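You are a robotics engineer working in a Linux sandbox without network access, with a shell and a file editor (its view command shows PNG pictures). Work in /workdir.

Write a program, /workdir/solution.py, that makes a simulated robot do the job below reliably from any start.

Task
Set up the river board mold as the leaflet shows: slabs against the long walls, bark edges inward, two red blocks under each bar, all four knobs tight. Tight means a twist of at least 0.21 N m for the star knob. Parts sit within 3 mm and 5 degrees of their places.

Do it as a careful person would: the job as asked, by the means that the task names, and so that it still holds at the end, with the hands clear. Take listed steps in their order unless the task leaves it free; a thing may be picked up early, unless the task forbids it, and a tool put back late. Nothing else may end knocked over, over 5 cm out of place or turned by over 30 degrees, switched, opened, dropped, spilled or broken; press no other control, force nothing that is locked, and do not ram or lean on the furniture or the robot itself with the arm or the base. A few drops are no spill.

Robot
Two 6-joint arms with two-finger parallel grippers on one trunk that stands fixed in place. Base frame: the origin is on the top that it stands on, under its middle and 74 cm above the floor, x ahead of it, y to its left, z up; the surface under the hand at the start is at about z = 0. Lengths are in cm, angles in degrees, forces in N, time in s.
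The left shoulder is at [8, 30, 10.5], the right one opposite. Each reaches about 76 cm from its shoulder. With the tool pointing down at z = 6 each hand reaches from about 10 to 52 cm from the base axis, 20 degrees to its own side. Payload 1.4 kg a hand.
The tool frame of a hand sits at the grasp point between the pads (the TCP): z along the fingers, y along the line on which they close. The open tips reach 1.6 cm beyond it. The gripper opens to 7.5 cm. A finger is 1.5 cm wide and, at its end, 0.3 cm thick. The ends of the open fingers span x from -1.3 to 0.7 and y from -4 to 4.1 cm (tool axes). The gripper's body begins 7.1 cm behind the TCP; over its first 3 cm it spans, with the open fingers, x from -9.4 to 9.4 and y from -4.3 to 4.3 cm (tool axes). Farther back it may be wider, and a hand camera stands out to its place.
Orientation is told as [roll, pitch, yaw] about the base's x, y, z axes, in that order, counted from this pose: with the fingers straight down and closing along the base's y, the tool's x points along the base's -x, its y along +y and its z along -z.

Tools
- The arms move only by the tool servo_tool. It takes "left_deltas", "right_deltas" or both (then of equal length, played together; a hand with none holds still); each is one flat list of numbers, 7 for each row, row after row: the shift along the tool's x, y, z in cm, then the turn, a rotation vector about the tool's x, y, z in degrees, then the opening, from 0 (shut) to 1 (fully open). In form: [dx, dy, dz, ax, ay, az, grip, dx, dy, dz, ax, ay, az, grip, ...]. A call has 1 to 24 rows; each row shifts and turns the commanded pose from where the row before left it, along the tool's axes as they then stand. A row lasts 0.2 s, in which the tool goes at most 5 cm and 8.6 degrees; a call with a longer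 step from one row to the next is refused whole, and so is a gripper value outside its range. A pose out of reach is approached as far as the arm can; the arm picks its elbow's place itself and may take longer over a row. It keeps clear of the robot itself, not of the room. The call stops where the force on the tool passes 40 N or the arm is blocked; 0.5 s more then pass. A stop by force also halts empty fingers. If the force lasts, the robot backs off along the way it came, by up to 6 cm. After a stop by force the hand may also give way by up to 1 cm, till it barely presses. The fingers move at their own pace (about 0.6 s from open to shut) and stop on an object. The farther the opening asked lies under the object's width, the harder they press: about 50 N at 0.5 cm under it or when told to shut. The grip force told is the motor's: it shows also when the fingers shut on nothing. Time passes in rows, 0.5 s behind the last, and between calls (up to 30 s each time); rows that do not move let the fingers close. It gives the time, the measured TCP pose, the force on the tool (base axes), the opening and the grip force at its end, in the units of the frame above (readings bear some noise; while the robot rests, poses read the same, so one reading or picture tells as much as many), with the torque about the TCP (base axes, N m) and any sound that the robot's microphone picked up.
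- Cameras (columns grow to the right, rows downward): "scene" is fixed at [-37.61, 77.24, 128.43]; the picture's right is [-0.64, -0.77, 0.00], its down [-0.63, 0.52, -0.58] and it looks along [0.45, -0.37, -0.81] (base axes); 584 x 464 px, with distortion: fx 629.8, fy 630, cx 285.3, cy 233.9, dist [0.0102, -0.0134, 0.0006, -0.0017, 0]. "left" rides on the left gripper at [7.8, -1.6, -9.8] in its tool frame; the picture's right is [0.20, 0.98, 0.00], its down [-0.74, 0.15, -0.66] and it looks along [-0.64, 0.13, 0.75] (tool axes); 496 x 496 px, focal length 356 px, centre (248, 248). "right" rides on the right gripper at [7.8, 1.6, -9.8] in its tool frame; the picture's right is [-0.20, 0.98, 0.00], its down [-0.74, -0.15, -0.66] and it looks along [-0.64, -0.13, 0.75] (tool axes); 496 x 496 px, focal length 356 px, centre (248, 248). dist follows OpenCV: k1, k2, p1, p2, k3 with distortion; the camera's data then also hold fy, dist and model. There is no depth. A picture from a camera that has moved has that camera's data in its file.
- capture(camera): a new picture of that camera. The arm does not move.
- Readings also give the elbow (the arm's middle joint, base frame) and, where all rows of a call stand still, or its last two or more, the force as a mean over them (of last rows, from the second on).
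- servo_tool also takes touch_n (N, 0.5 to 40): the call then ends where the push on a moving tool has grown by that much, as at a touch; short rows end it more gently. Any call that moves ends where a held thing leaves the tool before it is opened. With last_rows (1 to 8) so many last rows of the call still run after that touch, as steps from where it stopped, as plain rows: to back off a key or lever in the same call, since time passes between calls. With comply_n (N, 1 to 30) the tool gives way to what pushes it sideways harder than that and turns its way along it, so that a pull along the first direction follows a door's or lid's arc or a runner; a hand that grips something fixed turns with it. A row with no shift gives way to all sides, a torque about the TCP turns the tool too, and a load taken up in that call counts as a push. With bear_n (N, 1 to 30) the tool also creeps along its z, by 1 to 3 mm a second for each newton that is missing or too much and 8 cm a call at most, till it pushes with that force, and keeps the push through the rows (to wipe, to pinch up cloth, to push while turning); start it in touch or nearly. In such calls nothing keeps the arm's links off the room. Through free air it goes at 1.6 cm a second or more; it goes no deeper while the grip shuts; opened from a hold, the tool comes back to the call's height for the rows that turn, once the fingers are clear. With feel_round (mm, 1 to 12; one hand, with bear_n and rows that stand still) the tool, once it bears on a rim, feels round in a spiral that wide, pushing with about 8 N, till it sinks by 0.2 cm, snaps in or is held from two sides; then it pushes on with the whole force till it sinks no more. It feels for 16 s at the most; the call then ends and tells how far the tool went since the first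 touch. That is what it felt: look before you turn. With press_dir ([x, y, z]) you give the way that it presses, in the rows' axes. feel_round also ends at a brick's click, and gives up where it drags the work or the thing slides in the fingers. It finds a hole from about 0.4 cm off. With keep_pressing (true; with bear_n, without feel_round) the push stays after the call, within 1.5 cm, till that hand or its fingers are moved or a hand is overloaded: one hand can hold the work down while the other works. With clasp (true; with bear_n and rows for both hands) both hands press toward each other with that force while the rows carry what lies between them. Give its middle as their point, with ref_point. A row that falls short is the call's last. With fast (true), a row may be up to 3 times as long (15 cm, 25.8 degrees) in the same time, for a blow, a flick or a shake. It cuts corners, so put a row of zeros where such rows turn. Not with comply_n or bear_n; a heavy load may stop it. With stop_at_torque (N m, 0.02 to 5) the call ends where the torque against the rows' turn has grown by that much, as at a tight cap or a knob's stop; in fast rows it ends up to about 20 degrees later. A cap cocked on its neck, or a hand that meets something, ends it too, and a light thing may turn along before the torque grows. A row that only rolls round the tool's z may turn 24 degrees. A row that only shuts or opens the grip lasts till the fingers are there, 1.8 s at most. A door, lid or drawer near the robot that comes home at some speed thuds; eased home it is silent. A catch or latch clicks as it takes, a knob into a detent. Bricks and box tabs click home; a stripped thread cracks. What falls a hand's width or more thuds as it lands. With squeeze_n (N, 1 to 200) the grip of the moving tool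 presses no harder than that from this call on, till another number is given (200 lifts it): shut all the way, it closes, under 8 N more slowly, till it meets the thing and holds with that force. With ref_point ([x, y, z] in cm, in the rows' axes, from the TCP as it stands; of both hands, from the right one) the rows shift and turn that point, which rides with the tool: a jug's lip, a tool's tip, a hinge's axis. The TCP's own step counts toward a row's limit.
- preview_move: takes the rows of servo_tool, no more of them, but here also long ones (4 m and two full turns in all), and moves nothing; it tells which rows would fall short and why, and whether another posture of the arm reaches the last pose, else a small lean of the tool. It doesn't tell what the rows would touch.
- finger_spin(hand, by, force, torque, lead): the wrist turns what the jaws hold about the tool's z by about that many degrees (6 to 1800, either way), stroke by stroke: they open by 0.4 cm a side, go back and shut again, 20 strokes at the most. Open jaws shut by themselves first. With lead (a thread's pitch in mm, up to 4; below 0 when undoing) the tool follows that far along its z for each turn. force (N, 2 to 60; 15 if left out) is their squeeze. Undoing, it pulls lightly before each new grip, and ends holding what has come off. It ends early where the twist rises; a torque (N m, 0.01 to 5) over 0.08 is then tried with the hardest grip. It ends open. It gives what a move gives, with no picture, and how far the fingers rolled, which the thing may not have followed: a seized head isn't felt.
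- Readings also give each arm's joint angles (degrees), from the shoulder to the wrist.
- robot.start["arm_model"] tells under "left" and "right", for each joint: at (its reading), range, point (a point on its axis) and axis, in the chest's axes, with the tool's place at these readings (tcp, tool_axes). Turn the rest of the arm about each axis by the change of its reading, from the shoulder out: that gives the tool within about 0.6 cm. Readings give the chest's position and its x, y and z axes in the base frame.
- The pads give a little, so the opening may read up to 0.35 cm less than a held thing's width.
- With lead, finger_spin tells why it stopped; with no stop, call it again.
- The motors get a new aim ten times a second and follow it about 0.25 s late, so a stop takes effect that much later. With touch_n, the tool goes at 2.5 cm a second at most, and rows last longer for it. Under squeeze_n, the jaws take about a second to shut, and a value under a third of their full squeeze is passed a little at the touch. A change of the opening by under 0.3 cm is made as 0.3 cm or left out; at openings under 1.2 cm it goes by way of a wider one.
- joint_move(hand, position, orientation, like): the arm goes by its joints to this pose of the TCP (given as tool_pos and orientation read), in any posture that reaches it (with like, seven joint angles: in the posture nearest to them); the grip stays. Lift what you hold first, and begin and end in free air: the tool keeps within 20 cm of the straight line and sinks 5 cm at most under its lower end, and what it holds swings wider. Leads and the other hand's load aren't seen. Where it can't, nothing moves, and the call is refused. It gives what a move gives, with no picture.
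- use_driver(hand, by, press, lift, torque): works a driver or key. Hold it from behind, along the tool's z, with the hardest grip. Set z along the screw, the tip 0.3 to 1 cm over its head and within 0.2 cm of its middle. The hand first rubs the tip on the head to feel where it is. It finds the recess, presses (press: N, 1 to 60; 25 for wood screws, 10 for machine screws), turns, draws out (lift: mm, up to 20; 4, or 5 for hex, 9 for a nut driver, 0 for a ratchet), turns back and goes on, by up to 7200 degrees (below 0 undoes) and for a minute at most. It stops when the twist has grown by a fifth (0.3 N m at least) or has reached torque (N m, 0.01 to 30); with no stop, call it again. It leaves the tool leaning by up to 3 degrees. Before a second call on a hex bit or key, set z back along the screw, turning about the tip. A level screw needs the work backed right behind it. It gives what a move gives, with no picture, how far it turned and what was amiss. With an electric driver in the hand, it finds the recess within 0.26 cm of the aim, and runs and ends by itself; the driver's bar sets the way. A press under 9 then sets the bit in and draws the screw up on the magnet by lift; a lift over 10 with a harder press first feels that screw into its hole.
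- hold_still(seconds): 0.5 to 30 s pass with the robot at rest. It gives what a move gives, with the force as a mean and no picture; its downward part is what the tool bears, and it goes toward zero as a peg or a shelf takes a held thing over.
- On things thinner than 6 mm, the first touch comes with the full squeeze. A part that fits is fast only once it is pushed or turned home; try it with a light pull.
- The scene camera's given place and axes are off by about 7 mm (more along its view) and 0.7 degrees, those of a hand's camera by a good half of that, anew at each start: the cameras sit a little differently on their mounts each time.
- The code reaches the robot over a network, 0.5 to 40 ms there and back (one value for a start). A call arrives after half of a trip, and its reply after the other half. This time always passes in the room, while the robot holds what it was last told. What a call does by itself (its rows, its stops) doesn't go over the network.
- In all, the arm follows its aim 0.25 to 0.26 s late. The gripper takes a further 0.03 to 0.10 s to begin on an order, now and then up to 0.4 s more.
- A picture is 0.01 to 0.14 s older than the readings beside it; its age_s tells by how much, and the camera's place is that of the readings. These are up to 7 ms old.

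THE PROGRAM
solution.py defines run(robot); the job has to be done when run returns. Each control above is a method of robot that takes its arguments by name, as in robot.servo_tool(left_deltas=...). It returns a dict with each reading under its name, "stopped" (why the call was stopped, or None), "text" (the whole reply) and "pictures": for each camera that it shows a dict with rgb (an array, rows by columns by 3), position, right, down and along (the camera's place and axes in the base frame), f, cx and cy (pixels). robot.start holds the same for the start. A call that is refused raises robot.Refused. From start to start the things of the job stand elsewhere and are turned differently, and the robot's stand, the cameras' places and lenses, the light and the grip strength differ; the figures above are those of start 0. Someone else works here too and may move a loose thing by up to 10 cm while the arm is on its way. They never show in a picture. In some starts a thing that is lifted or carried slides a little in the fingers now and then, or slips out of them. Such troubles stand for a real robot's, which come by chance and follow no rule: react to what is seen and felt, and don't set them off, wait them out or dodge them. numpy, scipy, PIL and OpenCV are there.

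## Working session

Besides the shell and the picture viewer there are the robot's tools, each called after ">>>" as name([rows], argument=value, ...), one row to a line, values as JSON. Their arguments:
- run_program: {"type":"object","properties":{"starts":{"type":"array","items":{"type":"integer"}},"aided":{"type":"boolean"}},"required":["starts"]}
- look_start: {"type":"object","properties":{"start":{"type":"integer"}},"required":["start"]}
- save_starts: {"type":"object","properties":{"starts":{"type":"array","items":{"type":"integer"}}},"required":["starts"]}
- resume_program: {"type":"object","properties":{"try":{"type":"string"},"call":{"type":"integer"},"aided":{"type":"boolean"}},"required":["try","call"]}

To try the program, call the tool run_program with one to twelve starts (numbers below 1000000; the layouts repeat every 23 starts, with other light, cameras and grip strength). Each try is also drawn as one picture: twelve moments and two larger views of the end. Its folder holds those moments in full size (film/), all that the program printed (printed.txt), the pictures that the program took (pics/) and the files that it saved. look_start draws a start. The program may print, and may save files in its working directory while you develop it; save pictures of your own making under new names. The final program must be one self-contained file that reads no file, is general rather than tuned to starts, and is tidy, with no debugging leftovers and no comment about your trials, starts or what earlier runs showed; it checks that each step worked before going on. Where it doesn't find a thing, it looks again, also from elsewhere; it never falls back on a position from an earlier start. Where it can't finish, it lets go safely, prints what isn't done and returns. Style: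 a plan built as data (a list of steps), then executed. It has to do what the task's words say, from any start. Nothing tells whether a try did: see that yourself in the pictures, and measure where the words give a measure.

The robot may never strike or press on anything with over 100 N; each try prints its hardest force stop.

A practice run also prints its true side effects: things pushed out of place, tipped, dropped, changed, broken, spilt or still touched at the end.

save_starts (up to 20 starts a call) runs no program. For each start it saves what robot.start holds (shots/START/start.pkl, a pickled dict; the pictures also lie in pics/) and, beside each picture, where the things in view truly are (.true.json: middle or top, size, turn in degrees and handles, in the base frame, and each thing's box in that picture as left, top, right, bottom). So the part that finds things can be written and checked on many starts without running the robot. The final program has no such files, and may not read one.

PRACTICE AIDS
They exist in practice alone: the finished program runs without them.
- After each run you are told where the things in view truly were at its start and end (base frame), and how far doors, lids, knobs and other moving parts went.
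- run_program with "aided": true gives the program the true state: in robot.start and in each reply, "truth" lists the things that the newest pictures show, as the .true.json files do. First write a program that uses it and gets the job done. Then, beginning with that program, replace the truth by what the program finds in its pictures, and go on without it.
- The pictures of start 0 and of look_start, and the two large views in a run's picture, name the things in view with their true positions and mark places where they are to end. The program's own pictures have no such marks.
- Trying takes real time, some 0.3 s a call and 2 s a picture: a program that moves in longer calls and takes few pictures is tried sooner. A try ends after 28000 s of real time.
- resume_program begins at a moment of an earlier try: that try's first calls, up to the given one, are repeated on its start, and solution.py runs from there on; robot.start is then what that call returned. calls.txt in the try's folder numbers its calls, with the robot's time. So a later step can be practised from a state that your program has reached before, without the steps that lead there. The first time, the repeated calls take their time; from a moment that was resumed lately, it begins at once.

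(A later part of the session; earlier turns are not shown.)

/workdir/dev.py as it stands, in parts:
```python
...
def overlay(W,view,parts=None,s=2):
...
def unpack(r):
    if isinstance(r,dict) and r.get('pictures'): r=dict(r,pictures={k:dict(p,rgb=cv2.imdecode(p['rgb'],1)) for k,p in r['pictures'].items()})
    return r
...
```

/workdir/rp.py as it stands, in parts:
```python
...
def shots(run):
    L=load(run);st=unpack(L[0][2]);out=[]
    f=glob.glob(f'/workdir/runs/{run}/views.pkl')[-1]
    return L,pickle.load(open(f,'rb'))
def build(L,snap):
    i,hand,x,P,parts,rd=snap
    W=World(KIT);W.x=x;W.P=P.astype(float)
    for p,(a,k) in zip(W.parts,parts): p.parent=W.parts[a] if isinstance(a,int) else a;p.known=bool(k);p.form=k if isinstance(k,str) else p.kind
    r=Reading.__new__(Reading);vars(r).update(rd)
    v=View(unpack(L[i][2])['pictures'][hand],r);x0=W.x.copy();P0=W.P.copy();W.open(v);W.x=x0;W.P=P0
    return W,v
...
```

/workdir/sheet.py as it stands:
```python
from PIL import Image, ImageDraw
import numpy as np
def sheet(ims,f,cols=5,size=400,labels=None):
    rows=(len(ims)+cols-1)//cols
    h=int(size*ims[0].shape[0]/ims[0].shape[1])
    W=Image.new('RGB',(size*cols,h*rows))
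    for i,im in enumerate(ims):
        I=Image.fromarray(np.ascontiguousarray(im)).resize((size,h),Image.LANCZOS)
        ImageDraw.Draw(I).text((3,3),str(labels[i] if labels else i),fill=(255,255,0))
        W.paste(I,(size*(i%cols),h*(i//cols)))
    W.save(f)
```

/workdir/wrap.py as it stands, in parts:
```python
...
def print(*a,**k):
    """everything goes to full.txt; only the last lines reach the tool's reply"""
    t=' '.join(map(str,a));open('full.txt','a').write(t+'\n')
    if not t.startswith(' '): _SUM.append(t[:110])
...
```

```bash
cd /workdir && cat src/p3_world.py src/p2_shapes.py
```

```text
# ---------------------------------------------------------------- pictures and the estimate of the world

class Reading:
    """What the motors of one arm tell."""

    def __init__(self, reply, hand, chain):
        self.hand = hand
        self.tool = pose(*reply[hand + "_tool_pos"], *rad(reply[hand + "_orientation"])) @ DOWN
        self.q = rad(np.array(reply[hand + "_joint angles"])[Chain.JOINTS])
        self.opening = reply[hand + "_grip_width"]
        self.squeeze = reply[hand + "_grasp_force"]
        self.force = np.array(reply[hand + "_ft_force"])
        _, self.points, self.axes = chain.forward(self.q)


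def colour_masks(rgb):
    """Where a picture has the colour of the table and of each kind of part.

    The fingers serve as a grey card. Where bright light clips the red, it is guessed from the lack of blue.
    """
    logs = np.log(cv2.GaussianBlur(rgb.astype(np.float32), (0, 0), 0.9) + 4)
    tints = logs - logs[..., 1:2]
    red, _, blue = np.moveaxis(tints - np.median(tints[400:460, 20:-20], axis=(0, 1)), 2, 0)
    red = np.where(rgb[..., 0] > 250, np.maximum(red, -0.4 * blue), red)
    table = (blue - red > 0.25) & (blue - red < 1.0) & (blue > 0.1) & (blue < 0.5)
    light = np.exp(logs[..., 1] - np.median(logs[table, 1] if table.sum() > 3000 else logs[..., 1]))
    grey = ~table & (np.abs(red) < 0.2) & (np.abs(blue) < 0.25)
    dark = ~table & (light < 0.85) & (np.abs(red) < 0.3) & (np.abs(blue) < 0.35)
    wood = (red > 0.02) & (red < 0.55) & (blue > -0.65) & (red - blue > 0.2)
    masks = {"table": table, "base": grey & (light > 0.7), "long wall": grey & (light > 1.0),
             "bar": grey & (light > 0.7), "end wall": (blue < -0.7) & (red < 0.5),
             "walnut slab": wood & (light < 1.15) | dark, "maple slab": wood & (light > 0.95),
             "block": (red > 0.45) & (blue > -0.55), "knob": dark & grey, "white": grey & (light > 1.2)}
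    return {name: mask.astype(np.uint8) for name, mask in masks.items()}


class View:
    """One picture of a hand's camera, with the reading of its arm."""

    def __init__(self, picture, reading):
        self.reading, self.rgb = reading, picture["rgb"]
        self.f, self.centre = picture["f"], np.array([picture["cx"], picture["cy"]]) - 0.5
        axes = np.array([picture["right"], picture["down"], picture["along"]]).T
        self.told = frame(Rotation.from_matrix(axes).as_matrix(), picture["position"])
        self.tone = cv2.GaussianBlur(np.sqrt(self.rgb.astype(np.float32) + 10), (0, 0), 0.6)
        self.clear = np.ones(self.rgb.shape[:2], np.uint8)
        self.colours = colour_masks(self.rgb)

    def project(self, camera, points):
        local = carry(inverse(camera), points)
        return local[..., :2] / np.maximum(local[..., 2:], 0.5) * self.f + self.centre

    def paint(self, image, camera, points, value):
        pixels = np.clip(self.project(camera, points), -3000, 3000)
        cv2.fillConvexPoly(image, cv2.convexHull(np.round(pixels).astype(np.int32)), value)

    def sample(self, image, pixels, outside=0):
        pixels = pixels.astype(np.float32)
        return cv2.remap(image, pixels[..., 0], pixels[..., 1], cv2.INTER_LINEAR, borderValue=outside)

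    def edges(self, sight, reach):
        """Along each point's normal, the strength and the exact offset of the picture's edges, pixel by pixel."""
        offsets = np.arange(-reach - 2, reach + 3)
        line = sight.pixels[:, None] + sight.normals[:, None] * offsets[None, :, None]
        beside = sight.normals[:, None, ::-1] * [-1, 1]
        tone = sum(self.sample(self.tone, line + k * beside) for k in (-1.2, 0, 1.2)) / 3
        slope = np.linalg.norm(tone[:, 2:] - tone[:, :-2], axis=2)
        before, here, after = slope[:, :-2], slope[:, 1:-1], slope[:, 2:]
        peak = (here >= before) & (here > after) & (self.sample(self.clear, line[:, 2:-2]) > 0)
        hollow = sight.outer[:, None] * self.sample(self.colours["table"], line[:, 2:-2] + 3 * sight.normals[:, None])
        shift = 0.5 * (before - after) / np.minimum(before - 2 * here + after, -1e-6)
        return peak * (1 - 0.8 * hollow) * here ** 2 / (here ** 2 + 0.55 ** 2), offsets[2:-2] + np.clip(shift, -0.5, 0.5)


class Part:
    """A thing of the kit. Its pose counts from its parent: None (the table), the base, or a hand's name.

    Its form is its kind while it stands upright.
    """

    def __init__(self, kind, slot, parent=None):
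        self.kind, self.form, self.slot, self.parent = kind, kind, slot, parent
        self.forms = [form for form in (kind, "fallen " + kind) if form in SHAPES]
        self.known, self.seat, self.turned, self.reseated = False, None, 0.0, 0

    @property
    def upright(self):
        return self.form == self.kind

    @property
    def shape(self):
        return SHAPES[self.form]

    @property
    def handling(self):
        return HANDLING[self.form]


# Edge points in a picture. The normals of outer ones point into a loose part, where the table cannot show.
Sight = namedtuple("Sight", "pixels normals outer jacobian")

# Spreads of an arm's errors: joint offsets, give under gravity, the foot's mount and the camera's mount.
ARM_SPREAD = np.r_[rad([0.7, 1.0, 1.2, 2.0, 2.0, 5.0]), rad([1.0, 1.0, 1.5]),
                   [0.5, 0.5, 0.3], rad([1.0, 1.0]), [0.3] * 3, rad([0.35] * 3)]
GLANCE_SPREAD = np.r_[[0.13] * 3, rad([0.35] * 3)]


class World:
    """A Kalman filter over the errors of the arms and cameras and the poses of all parts."""

    def __init__(self, kinds):
        spreads = []

        def slot(spread):
            spreads.extend(spread)
            return np.arange(len(spreads) - len(spread), len(spreads))

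        self.slots = {"left": slot(ARM_SPREAD), "right": slot(ARM_SPREAD)}
        self.glance = slot(GLANCE_SPREAD)
        self.parts = [Part(kind, slot(np.zeros(6))) for kind in kinds]
        self.base = self.parts[0]
        self.x, self.P = np.zeros(len(spreads)), np.diag(np.square(spreads))
        self.random = np.random.default_rng(1)

    def reset(self, slot, values, spread):
        self.x[slot] = values
        self.P[slot, :] = self.P[:, slot] = 0
        self.loosen(slot, spread)

    def loosen(self, slot, spread):
        self.P[slot, slot] += np.square(spread)

    def put(self, part, parent, T, spread):
        part.parent, part.known = parent, True
        self.reset(part.slot, numbers(T), spread)

    def arm_error(self, hand, points, axes, x):
        """The motion that takes the tool from where it is read to where it is."""
        values = x[self.slots[hand]]
        angles = values[:6].copy()
        angles[1:4] += values[6:9] * cross(axes[1:4], points[5] - points[1:4])[:, 2] / 30
        T = pose(*(points[0] + values[9:12]), *values[12:14]) @ pose(*-points[0])
        for point, axis, angle in zip(points, axes, angles):
            T = T @ hinge(point, axis, angle)
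        return T

    def tool(self, reading, x=None):
        x = self.x if x is None else x
        return self.arm_error(reading.hand, reading.points, reading.axes, x) @ reading.tool @ pose(*x[self.glance])

    def camera(self, view, x=None):
        x = self.x if x is None else x
        mount = inverse(view.reading.tool) @ view.told @ pose(*x[self.slots[view.reading.hand][-6:]])
        return self.tool(view.reading, x) @ mount

    def place(self, part, reading=None, x=None):
        """The pose of a part in the base frame; a held part needs the reading of its arm."""
        x = self.x if x is None else x
        T = pose(*x[part.slot])
        if isinstance(part.parent, str):
            return self.tool(reading, x) @ DOWN @ T
        return T if part.parent is None else self.place(part.parent, None, x) @ T

    def in_view(self, view):
        owners = (None, view.reading.hand, self.base if self.base.known else None)
        return [part for part in self.parts if part.known and part.parent in owners]

    def open(self, view):
        """Begins the work on a picture: each has a small error of its own, and the gripper hides some of it."""
        self.reset(self.glance, 0, GLANCE_SPREAD)
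        view.clear[:] = 1
        camera = inverse(self.tool(view.reading)) @ self.camera(view)
        for hull in gripper_hulls(view.reading.opening):
            view.paint(view.clear, camera, hull, 0)
        view.clear = cv2.erode(view.clear, np.ones((9, 9), np.uint8), borderValue=0)

    def blot(self, view, image, part):
        """Sets a mask to zero where the picture shows a part."""
        camera, T = self.camera(view), self.place(part, view.reading)
        for hull in part.shape.hulls:
            view.paint(image, camera, carry(T, hull), 0)

    def twists(self, function, slot):
        """How a pose moves with each number of the state: velocity of the origin, then of the turn."""
        back, G = inverse(function(self.x)), np.zeros((6, len(self.x)))
        for i in slot:
            x = self.x.copy()
            x[i] += 1e-5
            D = (function(x) @ back - np.eye(4)) * 1e5
            G[:, i] = *D[:3, 3], D[2, 1], D[0, 2], D[1, 0]
        return G

    def constrain(self, function, slot, spread):
        """Takes in that a function of these numbers of the state is zero."""
        value, H = function(self.x), np.zeros(len(self.x))
        for i in slot:
            H[i] = (function(self.x + 1e-5 * (np.arange(len(H)) == i)) - value) * 1e5
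        gain = self.P @ H / (H @ self.P @ H + spread ** 2)
        self.x, self.P = self.x - gain * value, self.P - np.outer(gain, H @ self.P)

    def hidden(self, view, eye, points, part, owner):
        """Which of a part's points lie behind another prism."""
        hidden = np.zeros(len(points), bool)
        for other in self.in_view(view):
            T = inverse(self.place(other, view.reading))
            start = carry(T, points)
            ray = carry(T, eye) - start + 1e-9
            for index, (low, high) in enumerate(other.shape.blocks):
                a, b = (low + 0.04 - start) / ray, (high - 0.04 - start) / ray
                enter, leave = np.minimum(a, b).max(axis=1), np.maximum(a, b).min(axis=1)
                hidden |= (enter < leave) & (leave > 0.01) & (enter < 1) & ((other is not part) | (owner != index))
        return hidden

    def sight(self, view, parts):
        """The edge points that should show, and how each moves along its normal with the state."""
        camera = self.camera(view)
        eye = camera[:3, 3]
        own = np.r_[self.slots[view.reading.hand], self.glance]
        camera_twists = self.twists(lambda x: self.camera(view, x), own)
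        found = []
        for part in parts:
            shape, T = part.shape, self.place(part, view.reading)
            rays = carry(inverse(T), eye) - shape.points
            rays /= np.linalg.norm(rays, axis=1, keepdims=True)
            margin = np.where(shape.backs[:, 2] < 0, 0.06, 0)
            show = (np.sum(rays * shape.fronts, axis=1) > margin) & (np.sum(rays * shape.backs, axis=1) < 0)
            points = carry(T, shape.points)
            show &= carry(inverse(camera), points)[:, 2] > 3
            show &= view.sample(view.clear, view.project(camera, points)[None])[0] > 0
            show[show] = ~self.hidden(view, eye, points[show], part, shape.owner[show])
            points = points[show]
            local, pixels = carry(inverse(camera), points), view.project(camera, points)
            along = view.project(camera, points + 0.01 * shape.tangents[show] @ T[:3, :3].T) - pixels
            normals = along[:, ::-1] * [1, -1] / (np.linalg.norm(along, axis=1, keepdims=True) + 1e-12)
            slope = np.c_[normals, -np.sum(normals * local[:, :2], axis=1) / local[:, 2]] * view.f / local[:, 2:]
            slope = slope @ camera[:3, :3].T
            moved = np.r_[part.slot, own if isinstance(part.parent, str) else self.base.slot]
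            twists = self.twists(lambda x: self.place(part, view.reading, x), moved) - camera_twists
            outer = (part.parent is None) & (shape.tangents[show, 2] == 0) & (shape.owner[show] == 0)
            found.append((pixels, normals, outer, np.c_[slope, cross(points, slope)] @ twists))
        return Sight(*map(np.concatenate, zip(*found)))

    def search(self, view, sight, root):
        """The change of the state, in units of its spread, that lays most edge points on edges of the picture."""
        J = sight.jacobian @ root
        values, modes = np.linalg.eigh(J.T @ J / len(J))
        keep = max(1, np.sum(values > 0.1))
        modes, typical = modes[:, ::-1][:, :keep], np.sqrt(values[::-1][:keep])
        moves = J @ modes
        reach = int(np.clip(3 * np.linalg.norm(moves, axis=1).max(), 6, 70))
        strength, _ = view.edges(sight, reach)
        leverage = np.linalg.norm(moves / typical, axis=1) ** 1.5
        some = np.searchsorted(np.cumsum(leverage), (np.arange(200) + 0.5) / 200 * leverage.sum())
        moves, strength, rows = moves[some], strength[some].astype(np.float32), np.arange(len(some))
        guesses, scale = np.zeros((1, keep)), 1.1
        for blur in [b for b in (14, 10, 7, 5, 3.5, 2.5, 1.8, 1.3, 1.0) if b < max(0.6 * typical[0], 1.9)]:
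            span = np.arange(-int(3 * blur), int(3 * blur) + 1)
            padded = np.pad(strength, ((0, 0), (span[-1], span[-1])))
            score = np.max([np.exp(-0.5 * (s / blur) ** 2) * padded[:, i:i + strength.shape[1]]
                            for i, s in enumerate(span)], axis=0)
            score[:, [0, -1]] = 0
            for _ in range(2):
                children = np.repeat(guesses, 1800 // len(guesses), axis=0)
                guesses = np.r_[guesses, children + scale * self.random.standard_normal(children.shape)]
                columns = np.clip(np.rint(guesses @ moves.T).astype(int) + reach, 0, 2 * reach)
                merit = score[rows, columns].mean(axis=1) - 0.004 * np.sum(guesses ** 2, axis=1)
                guesses = guesses[np.argsort(-merit)[:60]]
                scale = np.minimum(0.5, 0.5 * blur / typical)
        return modes @ guesses[0]

    def match(self, view, parts, least=0.45, few=14):
        """Fits the parts' edges to the picture and returns the share that agrees (None if too few should show).

        The state takes the result over only when that share is at least the one asked for.
        """
        before = self.x.copy()
        sight = self.sight(view, parts)
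        if len(sight.pixels) < few:
            return None
        values, vectors = np.linalg.eigh(self.P)
        root = vectors[:, values > 1e-11] * np.sqrt(values[values > 1e-11])
        change = self.search(view, sight, root)
        for widths in ((3.0, 2.0, 1.5), (1.5, 1.0, 0.8, 0.8)):
            self.x = before + root @ change
            sight = self.sight(view, parts)
            if len(sight.pixels) < few:
                self.x = before
                return None
            J, start = sight.jacobian @ root, change
            strength, offsets = view.edges(sight, 9)
            rows = np.arange(len(J))
            for width in widths:
                misses = offsets - (J @ (change - start))[:, None]
                weights = strength * np.exp(-0.5 * (misses / width) ** 2)
                best = weights.argmax(axis=1)
                weight = weights[rows, best] / (1.0 + len(J) / 60)
                information = np.eye(len(change)) + J.T @ (J * weight[:, None])
                change = np.linalg.solve(information, J.T @ (weight * (offsets[rows, best] + J @ start)))
        leverage = np.sum(J @ np.linalg.inv(np.eye(len(change)) + J.T @ J / 60) * J, axis=1) ** 0.75 + 1e-9
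        share = np.average(np.max((strength > 0.25) * (np.abs(misses) < 1.3), axis=1), weights=leverage)
        if share < least:
            self.x = before
        else:
            self.x, self.P = before + root @ change, root @ np.linalg.solve(information, root.T)
        return share

    def follow(self, view, parts, spreads, least):
        """Matches parts of which the first may have moved, by the least of these spreads that explains the picture.

        Tells whether they show (None if too little of them should).
        """
        x, P = self.x.copy(), self.P.copy()
        best, shown = (least, x, P), None
        for spread in spreads:
            self.x, self.P = x.copy(), P.copy()
            self.loosen(parts[0].slot, spread)
            share = self.match(view, parts, least)
            print('   follow',parts[0].kind,share and round(share,2),spread[0])  #DEV
            if share is not None:
                if share >= best[0] + 0.12 * bool(shown):
                    best = (share, self.x, self.P)
                shown = best[1] is not x
                if share > 0.88:
                    break
        _, self.x, self.P = best
        return shown

    def match_fingers(self, view):
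        """Finds how the camera sits on its mount from the open fingers in its picture."""
        hand = view.reading.hand
        self.open(view)
        view.clear[:] = 1
        return self.match(view, [Part(hand + " fingers", np.arange(0), hand)], least=0.55)

    def propose(self, view, part, T, spread):
        """Puts a part where this picture seems to show it: that place shares the camera's error."""
        G = self.twists(lambda x: self.camera(view, x), np.r_[self.slots[view.reading.hand], self.glance])
        ray, shifts = T[:3, 3] - self.camera(view)[:3, 3], G[:3].T + cross(G[3:].T, T[:3, 3])
        J = np.vstack([(shifts - shifts[:, 2:] * ray / ray[2]).T, 0 * G[3:5], G[5]])
        self.put(part, None, T, spread)
        A = np.eye(len(self.x))
        A[part.slot] += J
        self.P = A @ self.P @ A.T

    def choose(self, view, part, guesses, least):
        """Tries a part in each of these forms and poses, and keeps the one that fits the picture best, if any fits."""
        best = before = (least, self.x.copy(), self.P.copy(), part.parent, part.known, part.form)
        for part.form, T, spread in guesses:
            self.x, self.P = before[1].copy(), before[2].copy()
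            self.propose(view, part, T, spread)
            share = self.match(view, [part]) or 0
            print('    choose',part.form,round(share,2)) if len(guesses)>2 or part.form!=part.kind else 0  #DEV
            if share > best[0]:
                best = (share, self.x, self.P, None, True, part.form)
        _, self.x, self.P, part.parent, part.known, part.form = best
        return best is not before


# ---------------------------------------------------------------- the kit

PLATE_TOP, SLAB_TOP, WALL_TOP, SHOULDER, BAR_TOP, STUD_TOP = 2.2, 4.0, 5.2, 5.75, 6.2, 7.6
STUD_X, STUD_Y = 6.0, 7.0
WALL_FACE = 5.7
SLOT_X = 11.5
SLAB_BACK = 2.1
BLOCK_Y = 3.9

Prism = namedtuple("Prism", "outline bottom top")


def shares(count):
    """The middles of about that many equal pieces of the unit interval."""
    count = max(1, round(count))
    return (np.arange(count) + 0.5) / count


def box(length, width):
    return np.array([[-1, -1], [1, -1], [1, 1], [-1, 1]]) * [length / 2, width / 2]


def ring(radius, x=0.0, y=0.0, count=20):
    angles = np.arange(count) * 2 * np.pi / count
    return np.c_[x + radius * np.cos(angles), y + radius * np.sin(angles)]


class Shape:
    """Prisms with holes in the first one's top, tipped as they rest, and points along their edges.

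    An edge point shows when its front normal faces the camera and its back normal does not.
    """

    def __init__(self, prisms, holes=(), period=np.pi, rest=pose()):
        self.period, self.round = period, period < np.pi
        self.hulls = [carry(rest, [(*xy, z) for xy in p.outline for z in (p.bottom, p.top)]) for p in prisms]
        self.blocks = np.array([[hull.min(axis=0), hull.max(axis=0)] for hull in self.hulls])
        self.low, self.high, self.height = self.blocks[0, 0, :2], self.blocks[0, 1, :2], self.blocks[0, 1, 2]
        rows = []
        for index, prism in enumerate(prisms):
            rows += self._rim(prism.outline, prism.top, index, UP)
            rows += self._rim(prism.outline, prism.bottom, index, -UP)
            rows += self._corners(prism, index)
        for hole in holes:
            rows += self._rim(hole[::-1], prisms[0].top, 0, UP)
        rows = [(carry(rest, point), *np.array(vectors) @ rest[:3, :3].T, index) for point, *vectors, index in rows]
        rows = [row for row in rows if row[2][2] > -0.99 and row[3][2] < 0.99]
        self.points, self.tangents, self.fronts, self.backs, self.owner = map(np.array, zip(*rows))

    @staticmethod
    def _sides(outline):
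        sides = np.roll(outline, -1, axis=0) - outline
        lengths = np.linalg.norm(sides, axis=1)
        along = np.c_[sides / lengths[:, None], np.zeros(len(sides))]
        return sides, lengths, along, np.c_[along[:, 1], -along[:, 0], along[:, 2]]

    def _rim(self, outline, z, index, face):
        return [([*(start + share * side), z], along, front, back, index)
                for start, side, length, along, normal in zip(outline, *self._sides(outline))
                for share in shares(length / 0.45) for front, back in ((face, -face), (normal, face))]

    def _corners(self, prism, index):
        _, _, along, normals = self._sides(prism.outline)
        heights = prism.bottom + shares((prism.top - prism.bottom) / 0.4) * (prism.top - prism.bottom)
        return [([*corner, z], UP, normals[a], normals[b], index)
                for i, corner in enumerate(prism.outline) if cross(along[i - 1], along[i])[2] > 0
                for a, b in ((i - 1, i), (i, i - 1)) for z in heights]


def wall_outline():
    notch = [(-12.17, -1.3), (-12.17, -0.6), (-10.83, -0.6), (-10.83, -1.3)]
    return np.array([(-13.5, -1.3), *notch, *[(-x, y) for x, y in notch[::-1]], (13.5, -1.3), (13.5, 1.3), (-13.5, 1.3)])


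def slab_outline(*waves):
    """The sawn edge lies on y = SLAB_BACK, the bark edge on the side of -y."""
    xs = np.linspace(-10.7, 10.7, 45)
    widths = 3.72 + sum(size * np.sin(rate * xs + phase) for size, rate, phase in waves)
    return np.r_[np.c_[xs, SLAB_BACK - widths], [[10.7, SLAB_BACK], [-10.7, SLAB_BACK]]]


def star_outline():
    angles = np.arange(36) * np.pi / 18
    radii = 1.525 + 0.14 * np.cos(6 * angles) + 0.025 * np.cos(12 * angles)
    return np.c_[radii * np.cos(angles), radii * np.sin(angles)]


# Rounded edges make the small parts look a little smaller than they are.
SHAPES = {
    "base": Shape([Prism(box(30, 20), 0, PLATE_TOP)]
                  + [Prism(ring(0.4, x, y, 12), PLATE_TOP, STUD_TOP - 0.08)
                     for x in (-STUD_X, STUD_X) for y in (-STUD_Y, STUD_Y)]),
    "long wall": Shape([Prism(wall_outline(), 0, 3.0)], [ring(0.48, x, 0, 14) for x in (-STUD_X, STUD_X)], 2 * np.pi),
    "end wall": Shape([Prism(box(12.54, 1.145), 0.03, 2.97)]),
    "walnut slab": Shape([Prism(slab_outline((0.38, 0.48, -2.78), (0.15, 1.17, -2.38)), 0, 1.8)], period=2 * np.pi),
    "maple slab": Shape([Prism(slab_outline((0.41, 0.45, -0.27), (0.15, 1.17, 2.66)), 0, 1.8)], period=2 * np.pi),
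    "block": Shape([Prism(ring(1.16, count=48), 0.04, 1.16)], period=0),
    "bar": Shape([Prism(box(16.97, 2.17), 0.015, 0.985)], [ring(0.48, x, 0, 14) for x in (-STUD_Y, STUD_Y)]),
    "knob": Shape([Prism(star_outline(), 0.65, 1.9)], [ring(0.41, count=12)], np.pi / 3),
    "fallen long wall": Shape([Prism(box(27, 3.0), 0, 2.6)]),
    "fallen end wall": Shape([Prism(box(12.54, 2.94), 0.03, 1.17)]),
    "fallen block": Shape([Prism(ring(1.16, count=48), -0.56, 0.56)], rest=pose(z=1.2, pitch=np.pi / 2)),
    "fallen knob": Shape([Prism(star_outline(), -0.62, 0.62), Prism(ring(0.75), -1.27, -0.62)], period=2 * np.pi,
                         rest=pose(z=1.48, pitch=np.pi / 2) @ pose(yaw=np.pi / 6)),
}

# How a part is held: its width there, the fingertips' height over its bottom, the middle of the grasp, and how far
# the hand is shifted from there towards its camera, so that the part's end shows in the picture.
# Its ledges are the heights over its seat at which it may catch: on a stud's tip or shoulder, or on the walls.
Handling = namedtuple("Handling", "width tip middle shift ledges", defaults=((0, 0), 0, (0.0,)))
HANDLING = {
    "long wall": Handling(2.6, 0.8, ledges=(STUD_TOP - PLATE_TOP, SHOULDER - PLATE_TOP)),
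    "end wall": Handling(1.2, 0.8, shift=1.0, ledges=(WALL_TOP - PLATE_TOP,)),
    "walnut slab": Handling(3.33, 0.4, (1.3, 0.43), ledges=(WALL_TOP - PLATE_TOP,)),
    "maple slab": Handling(3.67, 0.4, (0.35, 0.27), ledges=(WALL_TOP - PLATE_TOP,)),
    "block": Handling(2.4, 0.42),
    "bar": Handling(2.2, 0.27, shift=1.2, ledges=(STUD_TOP - WALL_TOP, SHOULDER - WALL_TOP)),
    "knob": Handling(3.0, 0.5, ledges=(STUD_TOP - BAR_TOP,)),
    "fallen long wall": Handling(3.0, 1.5),
    "fallen end wall": Handling(3.0, 0.8),
    "fallen block": Handling(2.4, 0.6),
    "fallen knob": Handling(3.0, 0.8),
}

# How a part that lies on its side has to be tipped to fall upright, and how far the fingers then open.
# The knob needs some swing, or it stays leaning on its hub.
TIPPING = {"fallen long wall": (pose(roll=rad(62)), 3.4), "fallen block": (pose(pitch=rad(36)), 5.0),
           "fallen knob": (pose(z=0.45, pitch=rad(-32)), 5.8)}

# Cross sections of a finger in the tool frame: z, back x, front x, and inner and outer y beyond the opening.
FINGER = np.array([[1.55, -0.6, 0.6, 0.0, 0.25], [-1.3, -2.9, 0.8, 0.0, 0.65],
                   [-4.3, -6.2, 1.1, 0.1, 1.7], [-6.5, -9.4, 1.2, 0.2, 2.3]])
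FINGER_TIP = FINGER[0, 0]
FULLY_OPEN = 7.5

# The outlines that the open left fingers show to their camera, in the tool frame. The right hand mirrors them.
FINGER_OUTLINES = ([(0.95, -5.49, -4.43), (0.5, -4.56, -1.28), (0.5, -4.45, -0.93), (0.55, -4.02, 1.38),
                    (0.55, -3.95, 1.56), (0.55, -3.72, 1.48), (-0.44, -3.72, 1.55), (-0.82, -3.71, 1.25),
                    (-4.05, -3.90, -2.0)],
                   [(1.18, 5.36, -5.27), (1.1, 5.07, -4.2), (0.98, 4.2, -1.75), (0.95, 4.11, -1.33),
                    (0.66, 3.98, 1.27), (0.66, 3.86, 1.44), (0.6, 3.67, 1.4), (-0.64, 3.8, 1.6),
                    (-2.09, 3.82, 0.02), (-5.24, 4.1, -3.26)])


class FingerShape:
    """The points of the finger outlines, in the form that a Shape gives them."""

    def __init__(self, hand):
        lines = [carry(DOWN, line) * [1, 1 if hand == "left" else -1, 1] for line in FINGER_OUTLINES]
        rows = [(a + share * (b - a), (b - a) / np.linalg.norm(b - a)) for line in lines
                for a, b in zip(line, line[1:]) for share in shares(np.linalg.norm(b - a) / 0.25)]
        self.points, self.tangents = map(np.array, zip(*rows))
        self.fronts, self.backs = np.tile(UP, (len(rows), 1)), np.tile(-UP, (len(rows), 1))
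        self.owner = np.zeros(len(rows))


SHAPES.update({hand + " fingers": FingerShape(hand) for hand in ("left", "right")})


def gripper_hulls(opening):
    """The corners of the convex pieces of the fingers and of their rail, in the tool frame."""
    hulls = [np.array(list(itertools.product((-9.4, 1.2), (-5.0, 5.0), (-9.0, -6.9))))]
    for side in (-1, 1):
        rings = [[(x, side * (opening / 2 + y), z) for x in (back, front) for y in (inner, outer)]
                 for z, back, front, inner, outer in FINGER]
        hulls += [np.array(a + b) for a, b in zip(rings, rings[1:])]
    return hulls


@functools.lru_cache(maxsize=64)
def gripper_balls(hand, opening):
    """Balls that cover the fingers, their rail, the camera and the wrist: middles in the tool frame, and radii."""
    balls = [(x, y, -7.6, 0.9) for x in np.linspace(-8.8, 0.6, 8) for y in np.linspace(-4.5, 4.5, 7)]
    balls += [(-4.4, 0, z, 3.6) for z in (-11, -14, -17, -20, -23)]
    balls += [(x, -1.6 if hand == "left" else 1.6, z, radius) for x, z, radius in ((8.3, -10.3, 2.3), (4.5, -11.5, 1.6))]
    for z in np.linspace(FINGER_TIP, FINGER[-1, 0], 12):
        back, front, inner, outer = (np.interp(-z, -FINGER[:, 0], column) for column in FINGER.T[1:])
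        balls += [(x, side * (opening / 2 + y), z, 0) for x in np.linspace(back, front, int((front - back) / 0.8) + 2)
                  for y in (inner, outer) for side in (-1, 1)]
    return np.array(balls)[:, :3], np.array(balls)[:, 3]
```

```bash
cd /workdir && cat rp.py | head -70; sed -n '955,980p' runs/042_start84/full.txt | cut -c1-150; sed -n '750,775p' runs/042_start84/calls.txt | cut -c1-200
```

```text
"""usage: rp.py RUN i j k : overlays of pictures i j k (numbers among the captures) using the logged estimate"""
from dev import *
import zlib
def shots(run):
    L=load(run);st=unpack(L[0][2]);out=[]
    f=glob.glob(f'/workdir/runs/{run}/views.pkl')[-1]
    return L,pickle.load(open(f,'rb'))
def build(L,snap):
    i,hand,x,P,parts,rd=snap
    W=World(KIT);W.x=x;W.P=P.astype(float)
    for p,(a,k) in zip(W.parts,parts): p.parent=W.parts[a] if isinstance(a,int) else a;p.known=bool(k);p.form=k if isinstance(k,str) else p.kind
    r=Reading.__new__(Reading);vars(r).update(rd)
    v=View(unpack(L[i][2])['pictures'][hand],r);x0=W.x.copy();P0=W.P.copy();W.open(v);W.x=x0;W.P=P0
    return W,v
if __name__=='__main__':
    L,S=shots(sys.argv[1]);print(len(S),[(k,s[0]) for k,s in enumerate(S)] if len(sys.argv)<3 else '')
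    ims=[];ks=[int(a) for a in sys.argv[2:]]
    for k in ks: W,v=build(L,S[k]);ims.append(overlay(W,v))
    if ims: sheet(ims,'view/a.png',cols=min(3,len(ims)),size=992 if len(ims)==1 else 800 if len(ims)==2 else 620,labels=ks)
 == checkpoint 752  t=1133
    [pic 142]
   follow knob 0.75 0.5
 pick knob left [33.22 72.75 -0.07] moved 0.17 0.6
   settle [-1.31  0.52  3.49] [ 0.09  0.01 -0.12]
   settle [ 0.79 -0.28  2.69] [ 0.21 -0.25  0.27]
   settle [-1.61  0.12 -1.61] [-0.04  0.05  0.21]
   settle [-0.65 -0.67 -2.16] [-0.26  0.17  0.08]
   settle [-1.35 -0.17 -2.06] [-0.17  0.21  0.08]
   settle [-0.85 -0.27 -2.06] [-0.26  0.17  0.08]
   settle [ 0.05  0.43 -1.56] [ 0.05 -0.    0.07]
   excess 2.3
    [pic 143]
   follow knob 0.81 0.075
   follow knob 0.81 0.3
   follow knob 0.79 0.8999999999999999
   held [  -0.3     0.     -2.19  -19.19  -10.52 -118.25] 2.87
   excess 1.2
   settle [-0.23  2.29  6.64] [ 0.72 -0.58  0.24]
   settle [1.07 0.19 3.04] [ 0.54 -0.26 -0.22]
 set down [26.65 65.81  0.5   0.02 -0.01 -0.  ]
    [pic 144]
   follow knob 0.26 0.5
    [pic 145]
    choose knob 0.47
    choose knob 0.49
750 1130.8 s servo_tool
751 1131.9 s servo_tool
752 1132.9 s servo_tool
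753 1139.5 s servo_tool
754 1140.9 s servo_tool
755 1140.9 s capture
756 1141.7 s servo_tool
757 1142.5 s servo_tool
758 1143.2 s servo_tool
759 1144.8 s servo_tool
760 1145.5 s servo_tool
761 1146.3 s servo_tool
762 1147.0 s servo_tool
763 1148.0 s servo_tool
764 1148.9 s servo_tool
765 1148.9 s capture
766 1153.4 s servo_tool
767 1154.8 s servo_tool
768 1155.7 s servo_tool
769 1156.9 s servo_tool
770 1157.6 s servo_tool
771 1158.5 s servo_tool
772 1159.5 s servo_tool
773 1165.4 s servo_tool
774 1165.4 s capture
775 1168.9 s servo_tool
```

```bash
cd /workdir && cat src/p6_plan.py src/p5_arm.py
```

```text
# ---------------------------------------------------------------- choosing grasps, stopovers and paths

# The robot's own camera pole and the feet of its arms: x, y, radius, height.
POSTS = ((0, 0, 5.0, 80), (6, 30, 4.8, 13.5), (6, -30, 4.8, 13.5))
# The room that the robot keeps round an upper arm, between a forearm and the pole, and round a parked arm.
UPPER_ARM_ROOM, POLE_ROOM, PARKED_ROOM = 5.1, 8.0, 10.5
UPPER_ARM_RADIUS = 3.5
PITCHES = rad([0, -12, -22, -30, -36, 15, 28])
HOVER = 0.5
LAST_RESORT = 0.2

# Shares of a path's way and of its wrist roll: rolling all along, or only in the middle of the way.
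STAGES = ([(0, 0), (1, 1)], [(0, 0), (0.3, 0), (0.7, 1), (1, 1)])

# A way to take a part: the tool's pose in the part's frame before and after the fingers shut, and their opening.
Take = namedtuple("Take", "arm approach grasp opening worth")

# A turn of a knob: the tool's first pose over the seat, the angle, and the opening for the way back.
Stroke = namedtuple("Stroke", "tool angle opening")
TWIST_STEP = rad(7.5)


def alike(part, T):
    """The poses that are as good as T, by the part's symmetry."""
    return [T @ pose(yaw=yaw) for yaw in np.arange(0, 2 * np.pi - 0.01, part.shape.period or np.pi / 6)]


def grasps(part, pitch):
    handling = part.handling
    height = handling.tip + 0.55 * np.cos(pitch) + 0.6 * abs(np.sin(pitch))
    spins = np.arange(0, 2 * np.pi - 0.01, min(np.pi, part.shape.period or np.pi / 6))
    tool = pose(-handling.shift, 0, height, pitch=pitch) @ DOWN @ pose(z=0.55 - FINGER_TIP)
    return [pose(*handling.middle, yaw=spin) @ tool for spin in spins]


def rolled(part, grasp, roll):
    """A grasp tipped about a thin part's length. The part tips with it as the fingers shut."""
    pivot = part.handling.tip + 1.0
    return pose(z=pivot + 1.2 * abs(np.sin(roll)), roll=roll) @ pose(z=-pivot) @ grasp


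def drawn_back(T):
    """A leaning tool's pose, drawn back along the table."""
    return pose(*-3.5 * T[:2, 2]) @ T


class Planner:
    """Judges poses and paths against the arms' reach and against all that stands on the table."""

    def __init__(self, world, room, arms):
        self.world, self.room, self.arms = world, room, arms
        self.missed = []

    def clearance(self, points, radii=0.0, skip=None):
        """The least gap between these balls and anything but the table and the part to be skipped."""
        z, cells = points[:, 2], self.room.cells(points)
        columns = [(gaps[cells], height) for height, gaps in self.room.gaps.items()]
        columns += [(np.hypot(points[:, 0] - x, points[:, 1] - y) - radius, height) for x, y, radius, height in POSTS]
        gaps = [np.maximum(beside, z - height) for beside, height in columns]
        for part in self.world.parts:
            if part.known and part is not skip and not isinstance(part.parent, str):
                local = carry(inverse(self.world.place(part)), points)
                if np.hypot(local[:, 0], local[:, 1]).min() < part.shape.high[0] + 9:
                    gaps += [np.maximum(low - local, local - high).max(axis=1) for low, high in part.shape.blocks]
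        return np.min(np.array(gaps) - radii)

    def hand_clearance(self, arm, T, opening, skip=None):
        points, radii = gripper_balls(arm.hand, round(opening, 1))
        return self.clearance(carry(T, points), radii, skip)

    def body_clearance(self, arm, q, opening):
        """The least gap that a posture leaves beyond the room which the robot keeps round its own parts."""
        T, (foot, shoulder, elbow, wrist, *_), _ = arm.chain.forward(q)
        points, radii = gripper_balls(arm.hand, round(opening, 1))
        points, other = carry(T, points), np.array([1, -0.9 * foot[1]])
        return min(np.min(from_segment(points, shoulder, elbow) - 0.6 * radii) - UPPER_ARM_ROOM,
                   from_segment(np.zeros((1, 2)), elbow[:2], wrist[:2])[0] - POLE_ROOM,
                   np.min(np.linalg.norm(points[:, :2] - other, axis=1) - radii) - PARKED_ROOM)

    def ease(self, arm, T, opening, part):
        """How freely the hand can be at T and lift from there: 2 at best, 0 if it cannot."""
        _, q, room = arm.reckon(T)
        if room < rad(2) or not rad(10) < q[2] < rad(148):
            return 0
        if any(hand == arm.hand and np.dot(apart(T, tool), (1, 4)) < 1.5 for hand, tool in self.missed):
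            return 0
        gap = min(self.hand_clearance(arm, at, opening, part) for at in (raised(T, 0.5), arm.truly(arm.lifted(q, 3))))
        own, spare = self.body_clearance(arm, q, opening), arm.chain.limits[5, 1] - abs(q[5])
        if gap < 0.2 or own < -1.0:
            return 0
        ease = np.clip(min(gap, own) / 1.5, 0, 1) + min(room / rad(7), spare / rad(20), 1)
        return ease * min((q[2] - rad(10)) / BENT, 1) * (1 if own > 0.2 else LAST_RESORT / 2)

    def take_ease(self, arm, part, T):
        """The ease of taking a part with the tool at T, and the opening for it."""
        width = part.handling.width
        return max((self.ease(arm, T, opening, part) * worth, opening)
                   for opening, worth in ((min(width + 3.0, FULLY_OPEN), 1.0), (width + 1.6, 0.75)))

    def seat_ease(self, part, grasp, seat):
        """The ease of bringing a part so held down onto its seat, and the best of the like poses there."""
        handling, arm = part.handling, self.arms["left"]
        best = (0, seat)
        for goal in alike(part, seat):
            T = self.world.place(self.world.base) @ goal @ grasp
            if arm.reckon(raised(T, handling.ledges[0] + HOVER + 0.2))[2] > rad(1.5):
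                best = max(best, (self.ease(arm, T, handling.width + 0.6, part), goal), key=lambda option: option[0])
        return best

    def stroke(self, part, seat):
        """The longest turn that the hand can give a knob on this seat."""
        arm, centre = self.arms["left"], self.world.place(self.world.base) @ seat
        yaws = arm.chain.bearing(centre[:2, 3]) - heading(centre) + np.arange(16, -17, -1) * TWIST_STEP
        tools = [pose(z=0.3, yaw=yaw) @ grasps(part, 0)[0] for yaw in yaws]
        reached = [arm.reckon(raised(centre @ T, part.handling.ledges[0] + HOVER))[2] > rad(1.5) for T in tools]
        eases = {opening: np.array([self.ease(arm, centre @ T, opening, part) for T in tools]) * reached
                 for opening in (FULLY_OPEN, part.handling.width + 1.8)}
        for wanted, steps, opening in itertools.product((LAST_RESORT, 0), (24, 16, 8, 6, 5), eases):
            ease, first = max((eases[opening][i:i + steps + 1].min(), i) for i in range(len(tools) - steps))
            if ease > wanted:
                return Stroke(tools[first], steps * TWIST_STEP, opening)
        raise Trouble("the hand has no room to turn a knob")

    def stopovers(self, part, now, hand="left", farthest=41):
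        """Free places on the table in reach of an arm, the nearest to a pose first."""
        foot = self.arms[hand].chain.foot
        yaws = [0.0] if part.shape.round else heading(now) + np.arange(12) * np.pi / 6
        spots = [pose(*(foot + radius * np.array([np.cos(bearing), np.sin(bearing)])), yaw=yaw)
                 for radius in range(25, farthest + 1, 4) for bearing in rad(np.arange(-84, 91, 6)) for yaw in yaws]
        spots.sort(key=lambda T: np.dot(apart(T, now), (1, 6)) + 0.6 * abs(np.linalg.norm(T[:2, 3] - foot) - 33))
        points = part.shape.points[::3] * [1, 1, 0]
        for T in spots:
            outline = carry(T, points)
            known = self.room.bare[self.room.cells(outline)] > 0
            if known.mean() > 0.8 and self.clearance(outline, skip=part) > (3.0 if part.shape.round else 2.0):
                yield T

    def takes(self, part):
        """The ways to take a part from where it lies, the best first."""
        now, found = self.world.place(part), []
        for rolls in ([0], rad([-12, 12]), rad([-22, 22])) if part.form == "end wall" else ([0],):
            for roll, pitch, arm in itertools.product(rolls, PITCHES, self.arms.values()):
                for grasp in grasps(part, pitch):
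                    approach = rolled(part, grasp, roll)
                    ease, opening = self.take_ease(arm, part, now @ approach)
                    found += [Take(arm, approach, grasp, opening, ease - 2 * abs(pitch))] if ease else []
            if found:
                break
        return sorted(found, key=lambda take: -take.worth)

    def tumble(self, part):
        """A take of a part that lies on its side, and a pose on the table from which it falls upright."""
        if part.form not in TIPPING:
            raise Trouble(f"the {part.kind} lies on its side")
        (tip, opening), takes = TIPPING[part.form], self.takes(part)
        tips = alike(part, raised(tip, -np.min(part.shape.points @ tip[2, :3])))
        for wanted, arm in itertools.product((1.7, 0.6), self.arms.values()):
            points, radii = gripper_balls(arm.hand, opening)
            pairs = [(take, tip) for take in takes for tip in tips
                     if take.arm is arm and np.all((carry(tip @ take.grasp, points)[:, 2] > radii)[radii > 0])][:3]
            for spot in self.stopovers(part, self.world.place(part), arm.hand, 61) if pairs else ():
                for take, tip in pairs:
                    T = spot @ tip @ take.grasp
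                    if all(self.ease(arm, at, opening, part) > wanted for at in (T, drawn_back(T))):
                        return take, spot @ tip
        raise Trouble(f"no way to stand the {part.kind} up was found")

    def route(self, part, seats):
        """The next carry of a part: a take, and either the number of one of these seats or a stopover on the table."""
        left, takes = self.arms["left"], self.takes(part)
        steepest = np.cos(rad(5 if part.shape.round else 25))
        for take in takes:
            if take.arm is left and -take.grasp[2, 2] > steepest and take.worth > min(0.6, takes[0].worth - 0.3):
                ease, index = max((self.seat_ease(part, take.grasp, seat)[0], i) for i, seat in enumerate(seats))
                if ease:
                    return take, index, None
        finals = [grasp for grasp in grasps(part, 0) if any(self.seat_ease(part, grasp, seat)[0] for seat in seats)]
        for wanted in (1.6, 0.01) if takes and finals else ():
            for spot in self.stopovers(part, self.world.place(part)):
                if any(self.take_ease(left, part, spot @ grasp)[0] > wanted for grasp in finals):
                    for take, goal in itertools.product(takes[:3], alike(part, spot)):
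                        if self.ease(take.arm, goal @ take.grasp, take.opening, part) > wanted:
                            return take, None, goal
        raise Trouble(f"no way to carry the {part.kind} was found")

    def handiest(self, tools, opening, part):
        """Of these poses for the left hand, one that has room round it and needs little turning."""
        arm = self.arms["left"]
        return max(tools, key=lambda T: self.ease(arm, T, opening, part) + arm.reckon(T)[2] - 0.5 * apart(T, arm.tool())[1])

    def ways(self, arm, goal):
        """Lists of postures that lead to a goal: first the direct ones, then those that roll the wrist in the open."""
        ends = arm.joint_path([])[0], goal
        heights = [arm.truly(q)[2, 3] for q in ends]
        levels = [level for level in (0, 9, 11, 13, 15.5, 18, 21, 25, 30) if level == 0 or level > min(heights)]

        def at(level):
            return [arm.lifted(q, max(0, level - height)) for q, height in zip(ends, heights)]

        for stages, level in itertools.product(STAGES, levels):
            first, last = at(level)
            yield [first + (last - first) * np.r_[[way] * 5, roll] for way, roll in stages] + [goal]
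        for level, swing in itertools.product((11, 14, 18), rad([20, 0, -20, 40])):
            first, last = at(level)
            hub = np.r_[swing, arm.lifted(arm.chain.home, max(0, level - arm.chain.tool[2, 3]))[1:5]]
            yield [first, np.r_[hub, first[5]], np.r_[hub, last[5]], last, goal]

    def path(self, arm, goal):
        """The postures through which an arm gets to the goal posture with room round its hand and load."""
        points, radii = gripper_balls(arm.hand, round(arm.opening, 1))
        if arm.held:
            load = carry(DOWN @ pose(*self.world.x[arm.held.slot]), arm.held.shape.points[::3])
            points, radii = np.r_[points, load], np.r_[radii, np.zeros(len(load))]

        def gap(q, cloud):
            own = from_segment(cloud, *arm.chain.forward(q)[1][1:3]) - UPPER_ARM_RADIUS
            return min(self.clearance(cloud, radii), np.min(np.minimum(cloud[:, 2] - 2.5, own) - radii))

        options = []
        for postures in self.ways(arm, goal):
            path = arm.joint_path(postures)
            clouds = [carry(arm.truly(q), points) for q in path]
            gaps = np.array([gap(q, cloud) for q, cloud in zip(path, clouds)])
            ramps = [gaps[end] + 0.25 * np.array([np.abs(cloud - clouds[end]).max() for cloud in clouds]) for end in (0, -1)]
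            shortfalls = np.maximum(np.minimum(2.2, np.minimum(*ramps)) - gaps, 0)
            if shortfalls.max() < 0.3:
                print('  way',len(options)) if len(postures)==5 and len(options)>2 and np.allclose(postures[1][:5],postures[2][:5]) else 0  #DEV
                return postures
            options.append((np.sum(shortfalls ** 2), postures))
        print('  tight path %.2f'%min(o[0] for o in options))  #DEV
        return min(options, key=lambda option: option[0])[1]


# ---------------------------------------------------------------- moving an arm

ROW_SHIFT, ROW_TURN, ROWS_A_CALL = 3.5, rad(8), 24
DITHER = rad([1.0, 1.5, -1.5, 1.9, 1.9, 2.4])
DEAD_BAND, MOST_SAG = rad(0.4), rad(1.2)
# An elbow that is straighter than this leads the hand less exactly.
BENT = rad(28)
FULL_SQUEEZE, LIGHT_SQUEEZE = 200, 4


class Trouble(Exception):
    """A step did not go as planned."""


class Arm:
    """One arm. Its aim is the commanded pose, in the terms of the readings; all other poses are true ones."""

    def __init__(self, robot, hand, world):
        self.robot, self.hand, self.world = robot, hand, world
        self.chain = Chain(robot.start, hand)
        self.reading = Reading(robot.start, hand, self.chain)
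        self.aim, self.opening, self.held, self.grasp = self.reading.tool, FULLY_OPEN, None, None

    def tool(self):
        return self.world.tool(self.reading)

    def truly(self, q):
        T, points, axes = self.chain.forward(q)
        return self.world.arm_error(self.hand, points, axes, self.world.x) @ T

    def reckon(self, T):
        """What is read when the tool is at T: the pose, the joint angles and the room that they leave."""
        read, (q, room) = T, self.chain.solve(T)
        for _ in range(2 if room > -0.3 else 0):
            error = self.world.arm_error(self.hand, *self.chain.forward(q)[1:], self.world.x)
            read = inverse(error) @ T @ inverse(pose(*self.world.x[self.world.glance]))
            q, room = self.chain.solve(read, q)
        return read, q, room

    def narrow_limits(self):
        """A joint whose reading is off meets one end of its range early."""
        offsets = 1.4 * self.world.x[self.world.slots[self.hand][:6]]
        self.chain.limits -= np.c_[np.minimum(offsets, 0), np.maximum(offsets, 0)]

    def lifted(self, q, height):
        """A posture with the hand higher: straight up as far as it reaches, then by tipping the whole arm back."""
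        T = self.chain.forward(q)[0]
        for share in (1, 0.66, 0.33):
            higher, room = self.chain.solve(raised(T, share * height), q)
            if room > rad(2) and higher[2] > min(BENT, q[2] - rad(3)):
                break
        else:
            higher, share = q, 0
        return higher - [0, min(0.5, (1 - share) * height / np.linalg.norm(T[:2, 3] - self.chain.foot)), 0, 0, 0, 0]

    def note(self, reply):
        self.reading = Reading(reply, self.hand, self.chain)
        if reply["stopped"]:
            self.aim = self.reading.tool
        return reply["stopped"]

    def play(self, aims, pace=ROW_SHIFT, **options):
        """Leads the aim through these poses, and returns why it was stopped, if it was."""
        poses = [self.aim]
        for aim in aims:
            last = poses[-1]
            distance, angle = apart(last, aim)
            count = int(max(distance / pace, angle / ROW_TURN)) + 1
            poses += [blend(last, aim, (i + 1) / count) for i in range(count)]
        for first in range(0, len(poses) - 1, ROWS_A_CALL):
            chunk, rows = poses[first:first + ROWS_A_CALL + 1], []
            for before, after in zip(chunk, chunk[1:]):
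                step = inverse(before) @ after
                rows += [*step[:3, 3], *np.degrees(turn_vector(step[:3, :3])), self.opening / FULLY_OPEN]
            self.aim = chunk[-1]
            stop = self.note(self.robot.servo_tool(**{self.hand + "_deltas": [float(v) for v in rows]}, **options))
            if stop:
                return stop
        return None

    def joint_path(self, postures):
        """Postures in short steps, from that of the aim through the given ones."""
        path = [self.chain.solve(self.aim, self.reading.q)[0]]
        for q in postures:
            last = path[-1]
            count = int(np.max(np.abs(q - last) / rad([4, 3.5, 4, 6, 6, 6.5]))) + 1
            path += [last + (q - last) * (i + 1) / count for i in range(count)]
        return path

    def go(self, aims, pace=ROW_SHIFT, **options):
        stop = self.play(aims, pace, **options)
        if stop:
            raise Trouble(f"the {self.hand} arm was stopped: {stop}")

    def swing(self, postures):
        """Goes through free air. What the joints then miss beyond their friction is taken out of later aims."""
        self.go([self.chain.forward(q)[0] for q in self.joint_path(postures)[1:]])
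        miss = np.abs(postures[-1] - self.chain.solve(self.reading.tool, self.reading.q)[0]).max()
        print('   excess %.1f'%np.degrees(miss)) if miss>MOST_SAG else 0  #DEV
        self.aim = blend(self.reading.tool, self.aim, MOST_SAG / max(miss, MOST_SAG))
        if miss > rad(15):
            raise Trouble(f"the {self.hand} arm fell short")

    def lift(self, height):
        self.swing([self.lifted(self.joint_path([])[0], height)])

    def glide(self, T, pace=1.5):
        """Takes the tool to a pose along a straight line."""
        self.go([self.reckon(T)[0]], pace)

    def shaken(self, aims, sizes):
        """The aims with a to and fro of all joints laid over them, which frees the joints from their friction."""
        q = self.chain.solve(aims[0], self.reading.q)[0]
        back = inverse(self.chain.forward(q)[0])
        return [aim @ back @ self.chain.forward(q + size * DITHER)[0] for aim, size in zip(aims, sizes)]

    def settle(self, T, within=0.1, touching=False):
        """Brings the tool to rest at a pose, till the readings agree with it. Returns the distance that is left.

        Each joint's aim leads by what its friction holds back. A miss that lasts is put down to sag, which later
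        aims allow for as well, unless the tool may be touching something.
        """
        wanted, goal, _ = self.reckon(T)
        sag = np.zeros(6)
        for again in range(9):
            q = self.chain.solve(self.reading.tool, self.reading.q)[0]
            lead = DEAD_BAND * np.clip((goal - q) / rad(0.2), -1, 1)
            if again:
                sag = np.clip(sag + np.clip(0.5 * (goal - q), -DEAD_BAND, DEAD_BAND), -MOST_SAG, MOST_SAG)
            stations = [q, goal] if apart(wanted, self.reading.tool)[0] > 0.7 else [goal]
            self.go([self.chain.forward(station + lead + sag)[0] for station in stations], 0.8)
            distance, angle = apart(wanted, self.reading.tool)
            print('   settle %s %s' % (10*(self.reading.tool-wanted)[:3,3], np.degrees(turn_vector(self.reading.tool[:3,:3]@wanted[:3,:3].T))))  #DEV
            blocked = again > 0 and self.reading.tool[2, 3] > wanted[2, 3] + 0.8 or again > 2 and distance > 0.6
            if blocked or distance + 6 * angle < within * (1 + 0.05 * again ** 2):
                break
        if distance < 0.25 and not touching:
            self.aim = self.chain.forward(goal + lead)[0]
        return distance

    def grip(self, opening, squeeze=FULL_SQUEEZE):
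        self.opening = opening
        self.go([self.aim], squeeze_n=squeeze)

    def holds(self, part):
        return abs(self.reading.opening - part.handling.width) < 0.36

    def picture(self):
        view = View(self.robot.capture(camera=self.hand)["pictures"][self.hand], self.reading)
        self.world.open(view)
        return view
```

```bash
cd /workdir && python3 - <<'E'
from dev import *
from rp import *
L,S=shots('042_start84')
ims=[]
for k in (142,143,144):
    W,v=build(L,S[k]); ims.append(overlay(W,v))
for k in (142,143,144):
    W,v=build(L,S[k]); ims.append(v.rgb.copy())
sheet(ims,'view/a.png',cols=3,size=620,labels=[142,143,144,142,143,144])
for i in range(762,773):
    r=unpack(L[i][2]); print(i,L[i][0], {k:v for k,v in L[i][1].items() if 'deltas' not in k}, r['left_tool_pos'],r['left_orientation'],r['left_grip_width'],r['left_ft_force'])
E
```

```text
762 servo_tool {} [33.44, 71.65, 2.06] [1.3, -20.6, 115.5] 6.01 [3.6, 4.4, 0.8]
763 servo_tool {'squeeze_n': 200} [33.49, 71.62, 2.07] [1.3, -20.7, 115.4] 2.87 [1.5, 2.4, 0.0]
764 servo_tool {} [33.34, 71.42, 3.93] [1.9, -20.4, 115.2] 2.87 [0.0, -0.7, -0.5]Traceback (most recent call last):
  File "<stdin>", line 11, in <module>
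KeyError: 'left_tool_pos'
```

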